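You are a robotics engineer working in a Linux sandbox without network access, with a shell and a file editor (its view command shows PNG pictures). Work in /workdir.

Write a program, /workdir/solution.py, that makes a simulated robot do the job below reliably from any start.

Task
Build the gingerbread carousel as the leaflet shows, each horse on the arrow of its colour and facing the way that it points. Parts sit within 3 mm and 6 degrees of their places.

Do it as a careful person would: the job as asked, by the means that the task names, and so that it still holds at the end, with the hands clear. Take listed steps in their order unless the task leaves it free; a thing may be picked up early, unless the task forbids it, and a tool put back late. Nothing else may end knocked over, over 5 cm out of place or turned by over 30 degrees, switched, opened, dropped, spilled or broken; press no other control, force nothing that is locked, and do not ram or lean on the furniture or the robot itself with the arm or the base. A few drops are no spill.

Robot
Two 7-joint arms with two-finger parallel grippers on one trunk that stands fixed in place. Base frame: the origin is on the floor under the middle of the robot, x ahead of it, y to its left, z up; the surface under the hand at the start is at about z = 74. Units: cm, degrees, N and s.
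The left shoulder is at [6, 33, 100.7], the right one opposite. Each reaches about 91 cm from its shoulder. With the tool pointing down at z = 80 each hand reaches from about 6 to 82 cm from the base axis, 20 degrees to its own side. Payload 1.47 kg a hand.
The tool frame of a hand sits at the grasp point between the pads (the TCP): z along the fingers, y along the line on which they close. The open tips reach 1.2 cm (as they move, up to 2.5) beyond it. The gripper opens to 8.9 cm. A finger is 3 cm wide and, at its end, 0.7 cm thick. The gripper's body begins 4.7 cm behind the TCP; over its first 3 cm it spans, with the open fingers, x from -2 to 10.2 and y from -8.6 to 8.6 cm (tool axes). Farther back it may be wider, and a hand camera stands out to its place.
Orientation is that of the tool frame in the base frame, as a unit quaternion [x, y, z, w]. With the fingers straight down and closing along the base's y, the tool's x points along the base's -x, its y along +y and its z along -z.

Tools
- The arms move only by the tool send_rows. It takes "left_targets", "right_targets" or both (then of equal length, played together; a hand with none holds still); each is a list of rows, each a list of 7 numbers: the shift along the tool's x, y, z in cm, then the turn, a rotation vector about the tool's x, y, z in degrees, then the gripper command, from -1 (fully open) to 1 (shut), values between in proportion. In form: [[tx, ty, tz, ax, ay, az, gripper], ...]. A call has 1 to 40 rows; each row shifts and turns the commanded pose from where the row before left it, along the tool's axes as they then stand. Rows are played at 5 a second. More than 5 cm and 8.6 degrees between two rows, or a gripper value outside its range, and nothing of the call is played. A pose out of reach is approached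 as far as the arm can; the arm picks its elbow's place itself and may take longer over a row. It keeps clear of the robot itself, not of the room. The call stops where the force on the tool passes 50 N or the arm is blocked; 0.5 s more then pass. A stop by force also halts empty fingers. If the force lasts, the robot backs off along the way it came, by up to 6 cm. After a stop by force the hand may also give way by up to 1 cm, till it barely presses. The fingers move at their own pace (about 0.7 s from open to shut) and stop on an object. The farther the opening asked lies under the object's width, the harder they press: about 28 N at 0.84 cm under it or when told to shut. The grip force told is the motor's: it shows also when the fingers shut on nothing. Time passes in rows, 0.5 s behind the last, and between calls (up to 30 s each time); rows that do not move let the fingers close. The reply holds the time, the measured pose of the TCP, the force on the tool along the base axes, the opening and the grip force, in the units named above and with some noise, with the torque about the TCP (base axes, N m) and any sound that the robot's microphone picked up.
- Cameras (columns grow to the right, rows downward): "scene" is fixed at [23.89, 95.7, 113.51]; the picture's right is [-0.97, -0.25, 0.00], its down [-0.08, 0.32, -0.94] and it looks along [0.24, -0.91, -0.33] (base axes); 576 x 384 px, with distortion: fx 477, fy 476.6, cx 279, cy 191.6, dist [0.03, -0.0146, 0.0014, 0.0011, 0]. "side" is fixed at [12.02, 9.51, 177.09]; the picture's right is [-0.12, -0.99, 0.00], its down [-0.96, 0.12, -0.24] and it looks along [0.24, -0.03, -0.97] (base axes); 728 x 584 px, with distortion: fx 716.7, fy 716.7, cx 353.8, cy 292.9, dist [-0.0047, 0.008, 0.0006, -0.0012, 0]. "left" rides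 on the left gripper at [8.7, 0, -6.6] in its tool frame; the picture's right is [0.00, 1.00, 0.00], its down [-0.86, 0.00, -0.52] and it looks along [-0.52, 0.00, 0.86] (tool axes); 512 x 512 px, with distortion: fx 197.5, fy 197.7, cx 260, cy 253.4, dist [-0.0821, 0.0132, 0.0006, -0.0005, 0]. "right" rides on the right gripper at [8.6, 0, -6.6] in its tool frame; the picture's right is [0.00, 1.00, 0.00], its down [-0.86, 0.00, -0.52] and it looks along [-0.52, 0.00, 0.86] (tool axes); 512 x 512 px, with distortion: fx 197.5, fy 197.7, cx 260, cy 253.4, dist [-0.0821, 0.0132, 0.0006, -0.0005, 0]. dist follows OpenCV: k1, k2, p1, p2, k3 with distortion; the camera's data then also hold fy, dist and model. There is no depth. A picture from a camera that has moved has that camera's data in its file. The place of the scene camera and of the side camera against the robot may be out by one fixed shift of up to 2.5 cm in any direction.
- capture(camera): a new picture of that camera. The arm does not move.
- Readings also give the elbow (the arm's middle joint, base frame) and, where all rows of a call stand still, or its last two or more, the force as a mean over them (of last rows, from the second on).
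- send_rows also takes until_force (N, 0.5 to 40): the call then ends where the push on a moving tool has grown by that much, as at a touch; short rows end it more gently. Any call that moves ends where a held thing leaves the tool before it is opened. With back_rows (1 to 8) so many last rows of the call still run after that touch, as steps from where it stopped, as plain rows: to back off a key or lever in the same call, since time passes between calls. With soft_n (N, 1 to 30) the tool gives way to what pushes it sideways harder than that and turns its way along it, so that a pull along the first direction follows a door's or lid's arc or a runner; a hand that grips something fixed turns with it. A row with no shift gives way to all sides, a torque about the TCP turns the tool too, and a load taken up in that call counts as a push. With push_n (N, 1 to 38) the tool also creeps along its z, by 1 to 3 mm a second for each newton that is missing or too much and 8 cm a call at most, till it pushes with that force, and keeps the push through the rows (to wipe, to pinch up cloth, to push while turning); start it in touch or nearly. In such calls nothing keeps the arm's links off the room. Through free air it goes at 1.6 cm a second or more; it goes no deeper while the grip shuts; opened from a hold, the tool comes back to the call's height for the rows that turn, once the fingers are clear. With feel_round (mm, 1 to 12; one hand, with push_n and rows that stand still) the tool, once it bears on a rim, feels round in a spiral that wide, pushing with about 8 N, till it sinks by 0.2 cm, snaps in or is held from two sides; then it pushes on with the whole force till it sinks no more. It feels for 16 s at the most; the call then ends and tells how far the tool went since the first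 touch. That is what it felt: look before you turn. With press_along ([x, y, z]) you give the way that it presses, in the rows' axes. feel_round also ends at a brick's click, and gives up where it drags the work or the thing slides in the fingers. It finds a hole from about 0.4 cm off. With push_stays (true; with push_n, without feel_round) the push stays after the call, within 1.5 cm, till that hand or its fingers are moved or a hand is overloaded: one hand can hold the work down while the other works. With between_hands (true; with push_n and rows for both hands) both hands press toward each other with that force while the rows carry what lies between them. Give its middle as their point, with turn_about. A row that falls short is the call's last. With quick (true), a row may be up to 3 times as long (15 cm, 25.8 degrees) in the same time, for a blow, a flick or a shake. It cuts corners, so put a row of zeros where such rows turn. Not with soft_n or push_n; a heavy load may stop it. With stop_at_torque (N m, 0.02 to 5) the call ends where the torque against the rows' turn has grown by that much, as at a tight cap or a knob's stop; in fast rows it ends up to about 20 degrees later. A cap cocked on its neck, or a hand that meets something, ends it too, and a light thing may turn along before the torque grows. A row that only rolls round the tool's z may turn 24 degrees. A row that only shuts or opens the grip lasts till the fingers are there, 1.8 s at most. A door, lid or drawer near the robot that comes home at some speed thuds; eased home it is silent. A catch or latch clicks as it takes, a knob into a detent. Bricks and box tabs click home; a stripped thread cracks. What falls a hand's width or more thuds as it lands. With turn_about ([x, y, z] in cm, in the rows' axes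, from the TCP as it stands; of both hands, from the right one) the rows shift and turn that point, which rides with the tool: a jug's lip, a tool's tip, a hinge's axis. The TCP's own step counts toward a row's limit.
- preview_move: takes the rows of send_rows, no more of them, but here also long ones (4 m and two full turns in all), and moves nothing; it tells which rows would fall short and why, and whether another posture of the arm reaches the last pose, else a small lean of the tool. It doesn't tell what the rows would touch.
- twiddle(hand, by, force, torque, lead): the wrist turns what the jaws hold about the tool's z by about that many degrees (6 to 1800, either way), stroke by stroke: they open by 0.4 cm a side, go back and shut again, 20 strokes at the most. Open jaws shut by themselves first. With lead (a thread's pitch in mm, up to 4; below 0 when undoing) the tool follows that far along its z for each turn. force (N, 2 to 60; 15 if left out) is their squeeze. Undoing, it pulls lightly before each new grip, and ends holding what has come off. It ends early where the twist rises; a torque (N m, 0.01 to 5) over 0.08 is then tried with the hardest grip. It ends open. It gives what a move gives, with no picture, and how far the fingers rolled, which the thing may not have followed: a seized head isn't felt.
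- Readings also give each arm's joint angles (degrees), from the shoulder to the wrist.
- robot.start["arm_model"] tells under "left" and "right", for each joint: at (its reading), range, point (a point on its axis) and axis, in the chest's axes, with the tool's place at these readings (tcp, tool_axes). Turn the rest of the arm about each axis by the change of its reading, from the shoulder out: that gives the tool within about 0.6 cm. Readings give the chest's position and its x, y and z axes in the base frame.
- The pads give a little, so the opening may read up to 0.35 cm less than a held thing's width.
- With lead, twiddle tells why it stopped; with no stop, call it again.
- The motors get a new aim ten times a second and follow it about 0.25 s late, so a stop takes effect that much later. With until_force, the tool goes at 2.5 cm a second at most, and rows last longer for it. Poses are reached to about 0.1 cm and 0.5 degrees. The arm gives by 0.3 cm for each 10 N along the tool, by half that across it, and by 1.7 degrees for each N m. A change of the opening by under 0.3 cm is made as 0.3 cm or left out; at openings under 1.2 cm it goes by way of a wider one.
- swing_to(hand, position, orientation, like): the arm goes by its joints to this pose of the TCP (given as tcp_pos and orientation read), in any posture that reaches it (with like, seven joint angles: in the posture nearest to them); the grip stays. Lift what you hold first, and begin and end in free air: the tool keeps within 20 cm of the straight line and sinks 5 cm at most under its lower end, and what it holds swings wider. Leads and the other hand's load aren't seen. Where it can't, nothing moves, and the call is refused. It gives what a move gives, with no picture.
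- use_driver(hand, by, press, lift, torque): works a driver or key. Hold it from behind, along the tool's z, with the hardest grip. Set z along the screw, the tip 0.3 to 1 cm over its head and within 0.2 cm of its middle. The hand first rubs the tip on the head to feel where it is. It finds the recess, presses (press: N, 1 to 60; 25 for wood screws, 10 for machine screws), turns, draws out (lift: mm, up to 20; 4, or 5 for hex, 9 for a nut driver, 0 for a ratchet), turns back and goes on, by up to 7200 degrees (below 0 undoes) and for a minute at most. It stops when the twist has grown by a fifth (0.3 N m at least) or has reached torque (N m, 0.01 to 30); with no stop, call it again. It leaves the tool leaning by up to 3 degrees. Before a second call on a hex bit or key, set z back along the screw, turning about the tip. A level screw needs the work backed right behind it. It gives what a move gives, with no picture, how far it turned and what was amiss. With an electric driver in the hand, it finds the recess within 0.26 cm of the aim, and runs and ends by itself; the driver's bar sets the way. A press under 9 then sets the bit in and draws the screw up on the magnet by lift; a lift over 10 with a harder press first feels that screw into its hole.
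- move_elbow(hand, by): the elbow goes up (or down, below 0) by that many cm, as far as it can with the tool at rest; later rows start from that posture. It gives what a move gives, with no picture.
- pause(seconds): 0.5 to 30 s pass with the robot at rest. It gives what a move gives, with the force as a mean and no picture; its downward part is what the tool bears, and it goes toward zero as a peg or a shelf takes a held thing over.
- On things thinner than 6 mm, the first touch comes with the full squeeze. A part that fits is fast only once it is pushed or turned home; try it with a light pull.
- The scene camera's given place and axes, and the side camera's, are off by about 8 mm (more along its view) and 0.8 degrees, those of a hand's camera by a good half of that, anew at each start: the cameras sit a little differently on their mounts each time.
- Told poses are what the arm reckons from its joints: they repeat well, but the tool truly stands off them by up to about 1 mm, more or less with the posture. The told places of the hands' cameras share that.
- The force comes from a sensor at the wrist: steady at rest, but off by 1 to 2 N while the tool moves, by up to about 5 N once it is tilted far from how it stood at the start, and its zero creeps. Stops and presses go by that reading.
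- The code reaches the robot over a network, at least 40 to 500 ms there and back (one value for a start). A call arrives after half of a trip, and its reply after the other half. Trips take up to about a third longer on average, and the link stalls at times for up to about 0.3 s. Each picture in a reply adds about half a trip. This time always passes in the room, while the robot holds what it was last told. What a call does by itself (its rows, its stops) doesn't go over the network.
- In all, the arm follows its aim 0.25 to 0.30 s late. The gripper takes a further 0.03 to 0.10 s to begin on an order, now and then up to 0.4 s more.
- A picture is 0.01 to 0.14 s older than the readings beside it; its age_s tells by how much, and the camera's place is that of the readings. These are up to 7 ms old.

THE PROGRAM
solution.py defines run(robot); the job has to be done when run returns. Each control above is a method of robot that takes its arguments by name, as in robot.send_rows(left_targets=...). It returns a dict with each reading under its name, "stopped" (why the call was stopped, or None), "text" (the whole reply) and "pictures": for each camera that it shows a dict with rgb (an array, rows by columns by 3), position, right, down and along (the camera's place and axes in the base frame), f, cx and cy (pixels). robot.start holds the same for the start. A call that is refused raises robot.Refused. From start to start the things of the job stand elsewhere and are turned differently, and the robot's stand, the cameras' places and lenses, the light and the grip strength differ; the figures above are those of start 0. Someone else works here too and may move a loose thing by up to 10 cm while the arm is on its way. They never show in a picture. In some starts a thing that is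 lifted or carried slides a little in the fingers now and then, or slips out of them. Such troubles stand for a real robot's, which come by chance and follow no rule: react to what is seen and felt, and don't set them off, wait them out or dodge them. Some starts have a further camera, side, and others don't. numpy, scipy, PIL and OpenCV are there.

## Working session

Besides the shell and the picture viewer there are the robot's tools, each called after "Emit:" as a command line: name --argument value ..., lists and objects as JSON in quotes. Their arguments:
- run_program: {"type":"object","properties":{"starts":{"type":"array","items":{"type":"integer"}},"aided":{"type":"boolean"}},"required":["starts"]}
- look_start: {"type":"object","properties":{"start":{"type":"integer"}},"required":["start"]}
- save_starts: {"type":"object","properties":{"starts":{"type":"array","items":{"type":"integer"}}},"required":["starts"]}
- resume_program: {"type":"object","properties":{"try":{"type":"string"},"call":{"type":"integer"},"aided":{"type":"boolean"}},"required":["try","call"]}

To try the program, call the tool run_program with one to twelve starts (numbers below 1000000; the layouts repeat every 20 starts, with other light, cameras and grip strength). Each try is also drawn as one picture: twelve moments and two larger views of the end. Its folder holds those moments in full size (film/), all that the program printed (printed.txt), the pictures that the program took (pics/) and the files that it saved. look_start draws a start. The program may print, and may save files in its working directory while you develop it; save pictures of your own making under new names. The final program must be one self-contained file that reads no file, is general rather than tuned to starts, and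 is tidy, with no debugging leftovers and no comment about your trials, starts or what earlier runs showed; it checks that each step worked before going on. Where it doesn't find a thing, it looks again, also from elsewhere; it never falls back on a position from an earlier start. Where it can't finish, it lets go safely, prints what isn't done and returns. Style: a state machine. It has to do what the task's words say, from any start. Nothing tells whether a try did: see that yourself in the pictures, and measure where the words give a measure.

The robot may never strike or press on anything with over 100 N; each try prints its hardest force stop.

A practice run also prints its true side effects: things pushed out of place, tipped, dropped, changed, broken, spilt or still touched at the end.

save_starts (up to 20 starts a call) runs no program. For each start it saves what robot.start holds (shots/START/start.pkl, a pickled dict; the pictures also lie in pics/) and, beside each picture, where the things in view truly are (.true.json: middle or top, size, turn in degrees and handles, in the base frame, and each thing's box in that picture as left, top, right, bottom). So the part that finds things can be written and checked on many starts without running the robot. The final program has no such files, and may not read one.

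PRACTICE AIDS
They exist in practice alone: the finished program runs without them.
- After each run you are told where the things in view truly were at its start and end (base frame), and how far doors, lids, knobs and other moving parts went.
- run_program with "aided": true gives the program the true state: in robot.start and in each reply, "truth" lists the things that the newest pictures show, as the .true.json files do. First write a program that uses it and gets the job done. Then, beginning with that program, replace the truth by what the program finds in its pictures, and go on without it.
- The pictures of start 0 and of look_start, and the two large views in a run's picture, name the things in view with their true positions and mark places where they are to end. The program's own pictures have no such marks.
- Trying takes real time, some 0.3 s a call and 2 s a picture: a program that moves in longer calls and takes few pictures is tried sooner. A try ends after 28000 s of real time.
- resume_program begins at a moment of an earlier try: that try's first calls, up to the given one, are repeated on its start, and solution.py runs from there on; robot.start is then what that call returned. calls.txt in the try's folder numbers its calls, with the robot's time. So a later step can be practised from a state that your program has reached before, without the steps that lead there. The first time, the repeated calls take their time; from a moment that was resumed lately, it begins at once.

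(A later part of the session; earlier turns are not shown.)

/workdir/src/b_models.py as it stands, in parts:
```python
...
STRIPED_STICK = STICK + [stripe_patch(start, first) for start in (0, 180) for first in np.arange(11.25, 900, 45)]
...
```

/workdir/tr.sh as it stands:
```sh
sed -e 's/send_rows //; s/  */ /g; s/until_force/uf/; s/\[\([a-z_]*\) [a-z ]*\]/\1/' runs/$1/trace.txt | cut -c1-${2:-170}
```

```bash
cd /workdir
sh tr.sh 021_start0 165 | grep "enter stick\|line_up stick ->\|sink stick\|stopped" | head -24 | cut -c1-140; sh tr.sh 021_start0 165 | awk '/roof left|roof right/{c=1} c' | head -90
```

```text
== line_up stick -> enter n 191 cpu 0.6 grasp [ 0.028 -0.004 10.045] tilt 0.2
== enter stick -> sink n 195 cpu 0.6 miss [ 0.014 0.04 -0.563] grasp [ 0.041 -0.001 10.054] tilt 0.3
#196 t411.3 sink left 9 {'uf': 3} [50.52, 20.58, 86.82] e(0.02 0.05 0.02) m(0.05 0.02 -1.58) F[0.7, -0.9, 0.6] o1.0 g7.1 stopped in row 9 (l
== sink stick -> release n 196 cpu 0.0 miss [ 0.054 0.02 -1.583]
== line_up stick -> enter n 210 cpu 0.6 grasp [ 0.09 -0.044 10.032] tilt 0.2
== enter stick -> sink n 214 cpu 0.6 miss [ 0.023 -0.013 -0.652] grasp [ 0.14 -0.026 10.003] tilt 0.6
== sink stick -> release n 215 cpu 0.0 miss [-0.007 -0.033 -1.532]
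== line_up stick -> enter n 229 cpu 0.6 grasp [-0.017 -0.01 9.986] tilt 0.3
== enter stick -> sink n 233 cpu 0.6 miss [ 0.002 -0.018 -0.645] grasp [-0.038 0.011 9.975] tilt 0.3
#234 t487.0 sink left 8 {'uf': 3} [56.01, 13.1, 86.76] e(0.03 0.00 0.08) m(0.02 -0.03 -1.57) F[0.4, -0.5, 0.2] o1.0 g6.4 stopped in row 8 (l
== sink stick -> release n 234 cpu 0.0 miss [ 0.022 -0.028 -1.575]
== line_up stick -> enter n 249 cpu 0.6 grasp [ 0.105 -0.003 10.884] tilt 0.6
== enter stick -> sink n 253 cpu 0.5 miss [ 0.059 0.029 -0.529] grasp [ 0.136 0.011 10.901] tilt 0.6
#254 t526.1 sink right 9 {'uf': 3} [41.92, 8.39, 87.67] e(-0.01 0.05 0.10) m(0.04 0.09 -1.59) F[-0.2, -0.1, 0.5] o0.96 g6.2 stopped in row 9
== sink stick -> release n 254 cpu 0.0 miss [ 0.039 0.089 -1.589]
== line_up stick -> enter n 268 cpu 0.6 grasp [-0.078 0.009 9.909] tilt 0.1
== enter stick -> sink n 272 cpu 0.6 miss [ 0.04 0.004 -0.557] grasp [-0.017 0.051 9.893] tilt 0.2
#273 t563.5 sink right 9 {'uf': 3} [50.75, 5.56, 86.73] e(0.11 0.00 0.15) m(0.14 -0.01 -1.51) F[-0.1, 0.4, 0.5] o0.96 g16.0 stopped in row 9
== sink stick -> release n 274 cpu 0.0 miss [ 0.066 -0.011 -1.537]
#303 t624.9 enter left 9 {'uf': 2.5} [48.41, 13.14, 91.59] e(0.10 0.08 0.47) m(0.08 0.14 -0.13) F[0.6, -0.8, -1.3] o3.84 g5.4 stopped in row
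#304 t626.6 enter left 6 {'uf': 2.5} [48.37, 13.09, 91.47] e(0.06 0.03 0.35) m(0.04 0.09 -0.25) F[0.6, -0.8, -0.4] o3.89 g5.3 stopped in row
#306 t632.7 sink left 13 {'uf': 3} [48.39, 13.13, 90.61] e(0.02 0.04 0.82) m(0.02 0.10 -1.21) F[0.8, -0.5, -0.6] o3.96 g8.2 stopped in row 9
#307 t634.2 sink left 7 {'uf': 3} [48.38, 13.08, 90.57] e(0.01 -0.01 0.78) m(0.01 0.05 -1.25) F[0.6, 0.0, 0.1] o3.96 g8.3 stopped in row 3 (
== choose stick -> approach n 279 cpu 0.1 roof left -0 0
#280 t575.4 approach swing_to left 0 [41.57, 43.14, 95.84] e(6.70 -11.99 -12.50) F[0.1, -0.7, 0.4] o2.23 g0.1 
 fit roof sup 0.97 n 1138 [ 0.019 -0.077 0.122 0. 0. -0.071 0.026] rel [ 0.528 29.909 -3.023] yaw -0.2 tilt 0.0
#282 t579.2 approach left 11 [48.47, 43.06, 81.32] e(-0.09 0.07 -0.05) F[0.4, -0.9, 0.2] o5.44 g0.0 
 fit roof sup 0.86 n 1587 [ 0.056 -0.017 0.028 0. 0. -0.046 -0.023] rel [ 0.584 29.892 -2.994] yaw -0.2 tilt 0.0
 fit roof sup 0.88 n 2718 [ 0.042 -0.012 0.023 0. 0. -0.032 -0.012] rel [ 0.57 29.896 -3. ] yaw -0.2 tilt 0.0
== approach roof -> take n 283 cpu 1.5 
#284 t583.7 take left 7 {'uf': 4} [48.66, 42.99, 78.72] e(0.05 0.01 -0.02) F[0.1, -0.5, 0.5] o5.44 g0.2 
#285 t585.0 take left 1 [48.64, 43.0, 78.71] e(0.03 0.02 -0.03) F[0.1, -0.5, 0.5] o4.04 g0.1 
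#286 t586.6 take left 2 [48.65, 42.98, 78.72] e(0.04 0.00 -0.02) F[0.2, -1.2, 0.4] o3.89 g6.3 
== take roof -> carry n 286 cpu 0.0 grasp [-0.038 0. 3.384] tilt 0.2
 fit roof sup 0.75 n 1584 [ 0.04 -0.014 0.022 -0.107 -0.311 0.028 -0.034] rel [ 0.598 29.901 -3.022] yaw -0.3 tilt 0.3
 fit roof sup 0.75 n 1585 [ 0.04 -0.014 0.022 -0.109 -0.314 0.028 -0.034] rel [ 0.598 29.901 -3.022] yaw -0.3 tilt 0.3
 after grip [-0.01 -0.01 3.406]
#288 t590.6 carry left 5 [48.66, 43.02, 79.73] e(0.05 0.04 -0.01) F[0.4, -0.9, -1.4] o3.84 g5.3 
 fit roof sup 0.73 n 1574 [ 0.023 -0.034 -0.073 -0.147 -0.028 0.08 -0.029] rel [ 0.609 29.966 -1.917] yaw -0.3 tilt 0.1
 fit roof sup 0.73 n 1573 [ 0.023 -0.034 -0.074 -0.146 -0.027 0.08 -0.029] rel [ 0.609 29.966 -1.916] yaw -0.3 tilt 0.1
 after lift [-0.016 -0.03 3.311]
#290 t599.5 carry left 29 [36.08, 13.12, 97.16] e(-0.04 0.06 -0.06) F[0.2, -0.6, -1.3] o3.84 g5.3 
#291 t600.7 carry left 2 {'uf': 3} [36.09, 13.13, 97.23] e(-0.03 0.07 0.01) F[0.7, -0.6, -1.3] o3.84 g5.5 
== carry roof -> line_up n 291 cpu 3.7 
 fit roof sup 0.80 n 1576 [ 0.067 -0.007 -0.042 -0.131 -0.089 0.022 -0.007] rel [-11.971 0.077 15.552] yaw -0.2 tilt 0.1
 fit roof sup 0.80 n 1577 [ 0.067 -0.006 -0.042 -0.131 -0.088 0.023 -0.007] rel [-11.971 0.077 15.552] yaw -0.2 tilt 0.1
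 fit base sup 0.96 n 134 [ 0.022 -0.033 0.035 -0.001 0.031 -0.127 0.002] rel [ 0.022 -0.033 0.035] yaw -0.1 tilt 0.0
#293 t605.8 line_up left 9 [48.14, 13.13, 97.16] e(0.05 0.08 -0.06) F[0.3, -0.6, -1.4] o3.84 g6.1 
== line_up roof -> enter n 293 cpu 2.0 grasp [ 0.025 -0.002 3.342] tilt 0.0
#294 t609.0 enter left 12 [48.08, 13.12, 92.23] e(-0.01 0.07 0.02) m(-0.01 0.08 0.52) F[0.1, -0.9, -1.1] o3.84 g5.8 
#295 t610.4 enter left 3 [48.12, 13.11, 91.96] e(0.03 0.13 -0.04) m(0.03 0.07 0.25) F[0.2, -0.6, -1.0] o3.84 g5.8 
#296 t611.6 enter left 2 [48.17, 13.01, 92.02] e(0.10 0.08 -0.03) m(0.08 -0.03 0.31) F[0.5, -0.3, -1.1] o3.84 g5.1 
#297 t612.9 enter left 2 [48.05, 12.98, 92.07] e(0.05 0.03 0.03) m(-0.04 -0.06 0.36) F[0.4, -0.9, -1.3] o3.84 g5.7 
#298 t614.1 enter left 2 [48.09, 13.1, 91.96] e(0.06 0.10 -0.02) m(0.00 0.06 0.25) F[0.4, -1.0, -1.3] o3.84 g5.7 
#299 t616.7 enter left 9 {'uf': 2.5} [48.11, 13.05, 91.09] e(0.08 0.05 -0.05) m(0.02 0.01 -0.62) F[0.4, -0.6, -1.4] o3.84 g5.5 
 fit roof sup 0.36 n 1559 [-0.061 -0.042 -0.004 -0.171 3.719 0.182 -0.008] rel [0.105 0.045 9.422] yaw -0.3 tilt 3.7
 fit roof sup 0.77 n 1530 [-0.089 -0.031 0.024 -0.509 0.452 0.019 -0.007] rel [0.215 0.022 9.409] yaw -0.1 tilt 7.5
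== enter roof -> enter n 300 cpu 2.1 miss [ 0.211 0.022 -0.626] grasp [ 0.214 -0.014 3.345] tilt 7.5
#301 t621.4 enter left 7 [48.36, 13.25, 92.17] e(0.02 0.11 -0.04) m(0.46 0.22 0.45) F[0.4, -0.8, -1.3] o3.84 g5.8 
#302 t622.9 enter left 3 [48.3, 13.13, 92.06] e(-0.01 0.07 -0.00) m(-0.03 0.13 0.34) F[0.8, -0.8, -0.8] o3.84 g5.9 
#303 t624.9 enter left 9 {'uf': 2.5} [48.41, 13.14, 91.59] e(0.10 0.08 0.47) m(0.08 0.14 -0.13) F[0.6, -0.8, -1.3] o3.84 g5.4 stopped in row 6 (left hand): the force
#304 t626.6 enter left 6 {'uf': 2.5} [48.37, 13.09, 91.47] e(0.06 0.03 0.35) m(0.04 0.09 -0.25) F[0.6, -0.8, -0.4] o3.89 g5.3 stopped in row 4 (left hand): the force
 fit roof sup 0.73 n 1510 [-0.068 -0.024 0.114 -1.336 1.07 0.16 -0.01 ] rel [0.005 0.056 9.685] yaw -0.1 tilt 1.9
 fit roof sup 0.74 n 1508 [-0.073 -0.027 -0.182 -1.337 1.043 0.122 -0.009] rel [0.003 0.052 9.68 ] yaw -0.0 tilt 1.8
== enter roof -> sink n 305 cpu 3.1 miss [ 0.001 0.055 -0.35 ] grasp [0.186 0.013 3.454] tilt 8.7
#306 t632.7 sink left 13 {'uf': 3} [48.39, 13.13, 90.61] e(0.02 0.04 0.82) m(0.02 0.10 -1.21) F[0.8, -0.5, -0.6] o3.96 g8.2 stopped in row 9 (left hand): the force o
#307 t634.2 sink left 7 {'uf': 3} [48.38, 13.08, 90.57] e(0.01 -0.01 0.78) m(0.01 0.05 -1.25) F[0.6, 0.0, 0.1] o3.96 g8.3 stopped in row 3 (left hand): the force on 
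== sink roof -> release n 307 cpu 0.0 miss [ 0.018 0.038 -1.251]
#308 t635.4 release left 1 [48.35, 13.14, 90.58] e(-0.03 0.06 0.01) F[0.5, -0.8, 0.2] o5.4 g0.0 
#309 t637.1 release left 4 [48.33, 13.1, 93.64] e(-0.05 0.02 0.02) F[0.3, -1.0, 0.1] o5.4 g0.1 
== release roof -> check n 309 cpu 0.0 
 fit roof sup 0.87 n 1461 [-0.036 0.027 -0.012 0. 0.092 1.109 -0.011] rel [ 0.114 -0.123 7.988] yaw 1.1 tilt 0.1
 fit roof sup 0.86 n 1447 [ 0. 0. -0. -0.003 0.001 -0.006 -0.011] rel [ 0.114 -0.123 7.988] yaw 1.1 tilt 0.1
== check roof -> choose n 310 cpu 1.7 
== choose roof -> approach n 310 cpu 0.1 gumdrop left 180 345
#311 t640.6 approach left 2 [48.37, 13.13, 96.31] e(-0.01 0.05 0.02) F[0.5, -0.9, 0.4] o5.44 g0.1 
#312 t645.1 approach swing_to left 0 [38.29, 13.06, 96.3] e(-10.09 -0.02 0.01) F[0.4, -0.5, 0.3] o5.4 g0.1 
 fit gumdrop sup 1.00 n 35 [ 0.054 0.059 -0. 0. 0. 0.184 -0.031] rel [-16.684 0.06 -2.984] yaw 0.2 tilt 0.0
#314 t648.9 approach left 11 [31.43, 13.16, 81.15] e(0.01 0.04 0.01) F[0.2, -0.9, 0.2] o3.52 g0.1 
 fit gumdrop sup 0.97 n 74 [ 0.031 -0.05 -0. 0. 0. -0.15 -0.023] rel [-16.653 0.011 -2.984] yaw 0.1 tilt 0.0
 fit gumdrop sup 0.96 n 109 [ 0.005 -0.037 0.034 0. 0. 0.048 -0.028] rel [-16.68 0.023 -2.95 ] yaw 0.3 tilt 0.0
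== approach gumdrop -> take n 315 cpu 1.0 
#316 t652.1 take left 7 {'uf': 4} [31.43, 13.08, 78.28] e(0.00 -0.00 0.04) F[0.4, -0.6, 0.4] o3.52 g0.0 
#317 t653.3 take left 1 [31.43, 13.07, 78.28] e(0.00 -0.01 0.04) F[0.6, -0.7, 0.4] o2.23 g1.0 
#318 t655.0 take left 2 [31.43, 13.07, 78.28] e(0.00 -0.01 0.04) F[0.4, -0.6, 0.5] o2.23 g2.8 
== take gumdrop -> carry n 318 cpu 0.0 grasp [0.007 0. 2.894] tilt 0.2
#319 t662.2 carry left 32 [55.9, 12.97, 93.78] e(-0.00 -0.08 0.00) F[0.3, -0.7, 0.4] o2.23 g2.6 
#320 t663.4 carry left 2 {'uf': 3} [55.89, 12.98, 93.79] e(-0.01 -0.07 0.01) F[0.3, -0.7, 0.3] o2.23 g2.2 
== carry gumdrop -> line_up n 320 cpu 0.0 
 fit gumdrop sup 0.82 n 59 [ 0.006 -0.031 0.014 0.034 0.053 0.062 -0.05 ] rel [ 7.793 -0.031 12.546] yaw 164.9 tilt 0.1
 fit gumdrop sup 0.73 n 60 [ 0.006 -0.008 -0.046 0. -0.306 -0.032 0.026] rel [ 7.38 0.057 12.359] yaw 165.0 tilt 14.4
 fit roof sup 0.89 n 723 [-0.033 0.034 -0.009 0.023 0.136 1.058 -0.004] rel [ 0.117 -0.116 7.991] yaw 1.1 tilt 0.1
 fit stick sup 0.74 n 57 [0.033 0.008 0. 0. 0. 0.143 0.012] rel [ 7.763 0.001 -1.627] yaw 166.1 tilt 0.1
== line_up gumdrop -> enter n 321 cpu 1.0 grasp [ 0.014 -0.032 2.908] tilt 0.2
#322 t667.1 enter left 7 [55.92, 12.98, 91.77] e(-0.06 -0.06 0.00) m(-0.06 -0.06 0.50) F[0.3, -0.8, 0.5] o2.23 g2.5 
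#323 t668.5 enter left 3 [56.03, 13.0, 91.61] e(0.00 -0.09 0.05) m(0.05 -0.04 0.34) F[0.2, -0.9, 0.2] o2.23 g2.2 
#324 t669.8 enter left 2 [55.97, 13.08, 91.58] e(-0.02 -0.04 0.06) m(-0.01 0.04 0.31) F[0.5, -0.8, 0.6] o2.23 g2.3 
#325 t672.4 enter left 9 {'uf': 2.5} [56.0, 13.08, 90.64] e(0.01 -0.04 0.03) m(0.02 0.04 -0.63) F[0.4, -0.4, 0.1] o2.23 g2.3 
 fit gumdrop sup 0.89 n 58 [ 0. 0.024 0.009 -0.01 0.089 0.028 -0.037] rel [7.803 0.014 9.387] yaw 163.8 tilt 0.0
 fit gumdrop sup 0.77 n 61 [ 0.009 0.022 0.014 0.006 -0.388 0.066 0.042] rel [7.428 0.127 9.227] yaw 163.8 tilt 13.5
== enter gumdrop -> sink n 326 cpu 0.5 miss [ 0.015 0.017 -0.636] grasp [ 0.017 -0.007 2.917] tilt 0.3
#327 t675.1 sink left 5 {'uf': 3} [55.96, 13.09, 90.06] e(-0.03 -0.03 0.05) m(-0.02 0.03 -1.22) F[0.3, -1.0, 0.4] o2.23 g2.8 
== sink gumdrop -> release n 327 cpu 0.0 miss [-0.025 0.027 -1.216]
#328 t676.4 release left 1 [55.96, 13.09, 90.07] e(-0.03 -0.03 0.06) F[0.4, -1.1, 0.5] o3.52 g0.0 
#329 t678.0 release left 4 [55.97, 13.06, 93.41] e(-0.02 -0.06 0.06) F[0.5, -0.6, 0.5] o3.52 g0.0 
== release gumdrop -> check n 329 cpu 0.0 
 fit roof sup 0.91 n 757 [ 0.013 0.01 -0.014 0.049 0.21 -0.034 -0.003] rel [0.013 0.01 7.986] yaw -0.0 tilt 0.2
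 fit gumdrop sup 0.74 n 72 [ 0. -0.059 -0.016 -0.057 -0.039 -0.096 -0.015] rel [7.833 0.062 8.791] yaw 163.7 tilt 0.3
== check gumdrop -> choose n 330 cpu 0.9 
== choose gumdrop -> approach n 330 cpu 0.1 gumdrop left 270 345
#331 t680.8 approach left 3 [55.96, 13.08, 96.87] e(-0.03 -0.04 -0.01) F[0.4, -0.8, 0.1] o3.52 g0.1 
#332 t683.5 approach swing_to left 0 [31.33, 25.23, 96.93] e(-24.66 12.11 0.05) F[0.4, -0.9, 0.3] o3.52 g0.2 
 fit gumdrop sup 1.00 n 34 [ 0.008 0.034 -0. 0. 0. -0. -0.019] rel [-16.729 5.661 -2.987] yaw -1.0 tilt 0.0
```

View /workdir/runs/021_start0/film.png

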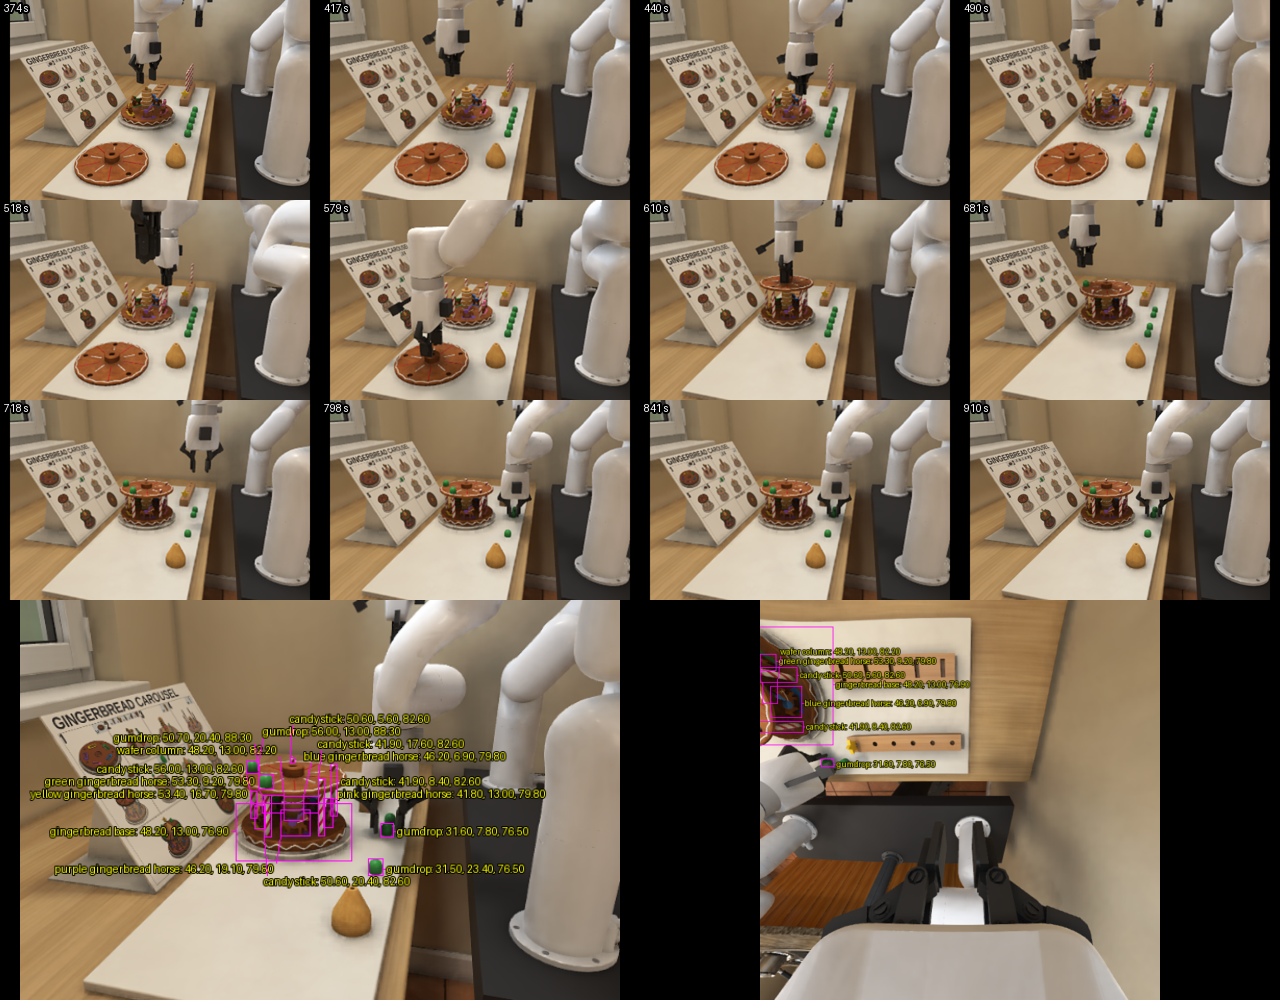

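```bash
cd /workdir && sh tr.sh 021_start0 150 | awk '/n 330 cpu 0.9/{c=1} c' | grep -v "fit roof\|approach left" | head -64 | cut -c1-150; grep -c . runs/021_start0/trace.txt; sh tr.sh 021_start0 165 | awk '/n 238|n 239|n 240/{c=1} c' | head -22
```

```text
== check gumdrop -> choose n 330 cpu 0.9 
== choose gumdrop -> approach n 330 cpu 0.1 gumdrop left 270 345
#332 t683.5 approach swing_to left 0 [31.33, 25.23, 96.93] e(-24.66 12.11 0.05) F[0.4, -0.9, 0.3] o3.52 g0.2 
 fit gumdrop sup 1.00 n 34 [ 0.008 0.034 -0. 0. 0. -0. -0.019] rel [-16.729 5.661 -2.987] yaw -1.0 tilt 0.0
 fit gumdrop sup 0.99 n 74 [ 0.042 0.014 -0.001 0. 0. -0.567 -0.025] rel [-16.687 5.674 -2.988] yaw -1.6 tilt 0.0
 fit gumdrop sup 0.98 n 108 [ 0.034 0.002 0.013 0. 0. -1.65 -0.024] rel [-16.695 5.663 -2.974] yaw -2.7 tilt 0.0
== approach gumdrop -> take n 335 cpu 1.0 
#336 t690.4 take left 7 {'uf': 4} [31.39, 18.28, 78.14] e(-0.02 -0.02 -0.07) F[0.1, -0.6, 0.6] o3.52 g0.0 
#337 t691.7 take left 1 [31.39, 18.29, 78.16] e(-0.02 -0.01 -0.05) F[0.0, -0.5, 0.5] o2.23 g0.8 
#338 t693.3 take left 2 [31.39, 18.29, 78.16] e(-0.02 -0.01 -0.05) F[-0.1, -0.6, 0.5] o2.23 g2.5 
== take gumdrop -> carry n 338 cpu 0.0 grasp [-0.008 0. 2.798] tilt 0.0
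#339 t698.1 carry left 20 [50.56, 20.42, 93.63] e(0.07 0.03 -0.05) F[0.1, -0.5, 0.1] o2.23 g2.6 
#340 t699.4 carry left 2 {'uf': 3} [50.53, 20.41, 93.63] e(0.04 0.02 -0.05) F[0.2, -0.6, 0.1] o2.23 g2.3 
== carry gumdrop -> line_up n 340 cpu 0.0 
 fit gumdrop sup 0.91 n 60 [-0.01 -0.032 0.002 -0.005 0.007 -0.076 -0.029] rel [ 2.439 7.469 12.495] yaw 72.2 tilt 0.2
 fit gumdrop sup 0.92 n 60 [ 0.011 -0.021 -0.007 0.025 -0.044 -0.013 0.042] rel [ 2.082 7.561 12.355] yaw 72.2 tilt 14.3
 fit stick sup 0.94 n 16 [-0.111 -0.099 -0.001 0. 0. 0.173 0.003] rel [ 2.532 7.498 -1.625] yaw 169.8 tilt 0.2
== line_up gumdrop -> enter n 341 cpu 1.1 grasp [-0.018 -0.032 2.799] tilt 0.0
#342 t703.1 enter left 7 [50.59, 20.51, 91.6] e(0.02 0.04 -0.06) m(0.01 0.04 0.44) F[0.3, -0.7, 0.0] o2.23 g2.3 
#343 t704.5 enter left 3 [50.6, 20.49, 91.4] e(0.03 0.05 -0.12) m(0.02 0.02 0.24) F[0.3, -0.8, 0.0] o2.23 g2.7 
#344 t707.0 enter left 8 {'uf': 2.5} [50.63, 20.5, 90.62] e(0.06 0.06 -0.06) m(0.05 0.03 -0.54) F[0.0, -0.9, 0.3] o2.23 g2.6 
 fit gumdrop sup 0.66 n 58 [-0.021 0.009 -0.007 -0.026 0.003 -0.032 -0.022] rel [2.591 7.505 9.492] yaw 72.3 tilt 0.2
 fit gumdrop sup 0.66 n 61 [ 0.013 0.048 -0.008 -0.046 0.092 -0.208 0.03 ] rel [2.242 7.563 9.346] yaw 72.5 tilt 14.1
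== enter gumdrop -> sink n 345 cpu 0.6 miss [ 0.023 0.026 -0.533] grasp [-0.039 -0.023 2.792] tilt 0.0
#346 t710.0 sink left 6 {'uf': 3} [50.54, 20.41, 89.89] e(-0.03 -0.03 -0.09) m(-0.07 -0.06 -1.26) F[0.2, -0.7, 0.3] o2.23 g2.1 
== sink gumdrop -> release n 346 cpu 0.0 miss [-0.067 -0.064 -1.263]
#347 t711.3 release left 1 [50.55, 20.42, 89.9] e(-0.02 -0.02 -0.08) F[0.2, -0.7, 0.3] o3.52 g0.1 
#348 t712.9 release left 4 [50.61, 20.47, 93.25] e(0.04 0.03 -0.07) F[0.1, -0.6, 0.3] o3.52 g0.0 
== release gumdrop -> check n 348 cpu 0.0 
 fit gumdrop sup 0.80 n 67 [ 0.086 -0.007 -0.132 0.009 0.276 0.15 -0.034] rel [2.508 7.461 8.707] yaw 72.2 tilt 0.4
== check gumdrop -> choose n 349 cpu 1.0 
== choose gumdrop -> approach n 349 cpu 0.1 gumdrop left 285 330
#351 t717.7 approach swing_to left 0 [29.54, 14.63, 96.86] e(-21.03 -5.81 -0.02) F[0.1, -0.8, 0.2] o3.52 g0.1 
 fit gumdrop sup 1.00 n 34 [-0.059 0.027 -0. 0. 0. 0.004 -0.023] rel [-16.75 -4.777 -2.989] yaw -1.0 tilt 0.0
 fit gumdrop sup 0.96 n 74 [-0.062 -0.013 -0.001 0. 0. -0.154 -0.024] rel [-16.812 -4.789 -2.99 ] yaw -1.1 tilt 0.0
 fit gumdrop sup 0.99 n 108 [-0.053 -0.013 0.003 0. 0. -0.96 -0.025] rel [-16.802 -4.789 -2.986] yaw -2.0 tilt 0.0
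== approach gumdrop -> take n 354 cpu 1.0 
#355 t724.6 take left 7 {'uf': 4} [31.37, 7.91, 78.19] e(-0.04 0.01 -0.01) F[0.2, -0.6, 0.0] o3.52 g0.1 
#356 t725.8 take left 1 [31.37, 7.91, 78.19] e(-0.04 0.01 -0.01) F[0.1, -0.6, 0.1] o2.23 g0.0 
#357 t727.5 take left 2 [31.37, 7.91, 78.19] e(-0.04 0.01 -0.01) F[0.3, -0.6, 0.1] o2.16 g0.6 
#358 t729.3 take left 2 [31.37, 7.91, 78.19] e(-0.04 0.01 -0.01) F[0.2, -0.5, 0.0] o2.16 g0.3 
#359 t730.9 take left 2 [31.37, 7.91, 78.19] e(-0.04 0.01 -0.01) F[0.1, -0.5, 0.1] o2.16 g0.0 
#360 t732.6 take left 2 [31.37, 7.91, 78.19] e(-0.04 0.01 -0.01) F[0.1, -0.5, 0.0] o2.16 g0.2 
#361 t734.2 take left 2 [31.37, 7.91, 78.19] e(-0.04 0.01 -0.01) F[0.2, -0.5, 0.0] o2.16 g0.1 
#362 t735.8 take left 2 [31.37, 7.91, 78.19] e(-0.04 0.01 -0.01) F[0.1, -0.5, 0.0] o2.16 g0.0 
#363 t737.5 take left 2 [31.37, 7.91, 78.19] e(-0.04 0.01 -0.01) F[0.2, -0.6, -0.1] o2.16 g0.1 
#364 t739.1 take left 2 [31.37, 7.91, 78.19] e(-0.04 0.01 -0.01) F[0.2, -0.6, 0.0] o2.16 g0.2 
#365 t740.8 take left 2 [31.37, 7.91, 78.19] e(-0.04 0.01 -0.01) F[0.3, -0.4, 0.1] o2.16 g0.1 
#366 t742.4 take left 2 [31.37, 7.91, 78.19] e(-0.04 0.01 -0.01) F[0.1, -0.5, 0.1] o2.16 g0.1 
#367 t744.1 take left 2 [31.37, 7.91, 78.19] e(-0.04 0.01 -0.01) F[0.2, -0.6, 0.0] o2.16 g0.1 
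#368 t745.7 take left 2 [31.37, 7.91, 78.19] e(-0.04 0.01 -0.01) F[0.2, -0.5, 0.1] o2.16 g0.1 
#369 t746.9 take left 1 [31.37, 7.91, 78.19] e(-0.04 0.01 -0.01) F[0.2, -0.5, 0.0] o3.48 g0.1 
== take gumdrop -> choose n 369 cpu 0.0 
== choose gumdrop -> approach n 369 cpu 0.1 gumdrop left 284 329
#371 t750.9 approach swing_to left 0 [29.7, 14.68, 96.84] e(-1.71 6.78 -0.04) F[0.7, -0.1, 0.0] o3.48 g0.1 
 fit gumdrop sup 1.00 n 34 [-0.01 0.004 -0. 0. 0. -0.001 -0.023] rel [-16.813 -4.785 -2.986] yaw -2.0 tilt 0.0
 fit gumdrop sup 0.97 n 74 [ 0.005 -0.019 -0.001 0. 0. 0.023 -0.025] rel [-16.808 -4.804 -2.987] yaw -1.9 tilt 0.0
 fit gumdrop sup 0.98 n 108 [-0. -0.002 -0.027 0. 0. -0.446 -0.023] rel [-16.813 -4.787 -3.013] yaw -2.4 tilt 0.0
== approach gumdrop -> take n 374 cpu 0.9 
#375 t757.8 take left 7 {'uf': 4} [31.43, 7.92, 78.19] e(0.03 0.02 0.02) F[0.4, -0.7, 0.4] o3.48 g0.1 
#376 t759.0 take left 1 [31.43, 7.92, 78.2] e(0.03 0.02 0.03) F[0.3, -0.7, 0.4] o2.28 g0.1 
#377 t760.6 take left 2 [31.43, 7.92, 78.2] e(0.03 0.02 0.03) F[0.2, -0.6, 0.3] o2.16 g0.0 
#378 t762.2 take left 2 [31.43, 7.92, 78.2] e(0.03 0.02 0.03) F[0.3, -0.6, 0.3] o2.16 g0.1 
#379 t763.9 take left 2 [31.43, 7.92, 78.2] e(0.03 0.02 0.03) F[0.3, -0.6, 0.4] o2.16 g0.1 
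436
== choose stick -> approach n 239 cpu 0.1 stick right 45 45
#240 t497.1 approach swing_to right 0 [31.8, -27.41, 95.82] e(-3.18 1.67 -12.54) F[-0.2, -0.4, 0.2] o1.96 g0.1 
 fit stick sup 0.77 n 26 [-0.001 0.047 -0. 0. 0. 0.552 -0.002] rel [-11.486 -35.412 -1.601] yaw 0.6 tilt 0.0
#242 t499.7 approach right 6 [36.73, -22.36, 91.92] e(0.01 0.06 -0.04) F[-0.2, 0.0, 0.0] o2.23 g0.0 
 fit stick sup 0.60 n 82 [-0.017 -0.074 0. 0. 0. -0.09 -0.039] rel [-11.502 -35.486 -1.601] yaw 0.5 tilt 0.0
 fit stick sup 0.74 n 210 [-0.009 0.026 -0.017 0. 0. -0.853 0. ] rel [-11.504 -35.434 -1.618] yaw 119.8 tilt 0.0
== approach stick -> take n 243 cpu 1.3 
#244 t504.5 take right 12 {'uf': 4} [36.71, -22.43, 86.77] e(0.01 0.01 0.03) F[0.0, 0.0, 0.2] o2.23 g0.1 
#245 t505.7 take right 1 [36.72, -22.43, 86.78] e(0.02 0.01 0.04) F[0.0, -0.2, 0.1] o1.03 g0.0 
#246 t507.3 take right 2 [36.71, -22.43, 86.78] e(0.01 0.01 0.04) F[-0.1, 0.0, 0.2] o0.96 g5.6 
== take stick -> carry n 246 cpu 0.0 grasp [ 0.007 0. 10.04 ] tilt 0.1
#247 t512.9 carry right 24 [41.98, 8.45, 94.29] e(0.04 0.05 0.03) F[-0.1, 0.1, -0.1] o0.96 g5.7 
#248 t515.3 carry right 8 {'uf': 3} [41.93, 8.43, 90.93] e(-0.01 0.03 0.03) F[0.0, -0.1, -0.2] o0.96 g5.9 
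== carry stick -> line_up n 248 cpu 0.0 
 fit stick sup 0.38 n 214 [ 0.079 -0.016 0.032 -0.399 0.641 -0.659 -0.024] rel [-6.151 -4.476 2.501] yaw 119.3 tilt 0.9
 fit stick sup 0.82 n 203 [ 0.038 -0.002 -0.055 -0.005 -0.556 -0.746 0.005] rel [-6.241 -4.501 1.687] yaw 119.4 tilt 0.5
 fit base sup 0.95 n 365 [-0.052 -0.024 0. -0.049 -0.051 0.192 -0.006] rel [-0.052 -0.024 0. ] yaw 0.2 tilt 0.1
== line_up stick -> enter n 249 cpu 0.6 grasp [ 0.105 -0.003 10.884] tilt 0.6
#250 t518.3 enter right 6 [41.89, 8.32, 89.74] e(-0.02 -0.03 -0.00) m(0.07 0.02 0.50) F[0.0, 0.1, 0.1] o0.96 g5.4 
#251 t519.8 enter right 3 [41.87, 8.33, 89.52] e(-0.06 -0.01 -0.02) m(-0.04 0.02 0.28) F[-0.2, -0.3, 0.1] o0.96 g5.2 
#252 t522.4 enter right 9 {'uf': 2.5} [41.94, 8.33, 88.73] e(0.01 -0.01 0.06) m(0.03 0.02 -0.51) F[-0.3, 0.1, -0.2] o0.96 g5.5 
 fit stick sup 0.82 n 194 [ 0.031 0.024 0.017 0.055 0.002 -0.723 0.005] rel [-6.251 -4.557 -0.531] yaw 119.9 tilt 0.2
```

```bash
cd /workdir && ls && wc -l src/*.py && cat mk.sh tr.sh extra.py
```

```text
a.txt
b.txt
ba0.py
ba1.py
cal0.pkl
cal1.pkl
cal8.pkl
dev.py
devrun.py
devx.py
e1.py
e2.py
e3.py
e4.py
e5.py
e6.py
e7.py
e8.py
e9.py
extra.py
lib.py
mk.sh
pics
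runs
shape.py
shots
solution.py
src
start0
t.py
t2.py
tr.sh
util.py
v
x1.py
xlib.py
  155 src/a_head.py
  104 src/b_models.py
  270 src/c_vision.py
  171 src/d_motion.py
  457 src/e_job.py
 1157 total
# sh mk.sh [run n state [extra.py]]
cd /workdir; cat src/*.py dev.py devrun.py > solution.py
if [ -n "$2" ]; then python -c "
import pickle,zlib,base64
S=pickle.load(open('runs/$1/states.pkl','rb'))[$2,'$3']
print('STATE=',base64.b64encode(zlib.compress(pickle.dumps(S))))" >> solution.py; fi
[ -f extra.py ] && cat extra.py >> solution.py
python -c "import ast;ast.parse(open('solution.py').read())"
sed -e 's/send_rows //; s/  */ /g; s/until_force/uf/; s/\[\([a-z_]*\) [a-z ]*\]/\1/' runs/$1/trace.txt | cut -c1-${2:-170}
def hook(job,r):
    old=Job.carry
    def carry(job):
        if job.part.kind.name=='roof':
            g=job.grasp; job.measure_grasp(job.arm.look()); r.say('after grip',job.grasp[:3,3]); job.grasp=g
            job.arm.move((raised(job.arm.aim,1),0.3)); job.measure_grasp(job.arm.look()); r.say('after lift',job.grasp[:3,3]); job.grasp=g
        return old(job)
    Job.carry=carry
def STOP(job,r,state): return getattr(job,'misses',0)>2
```

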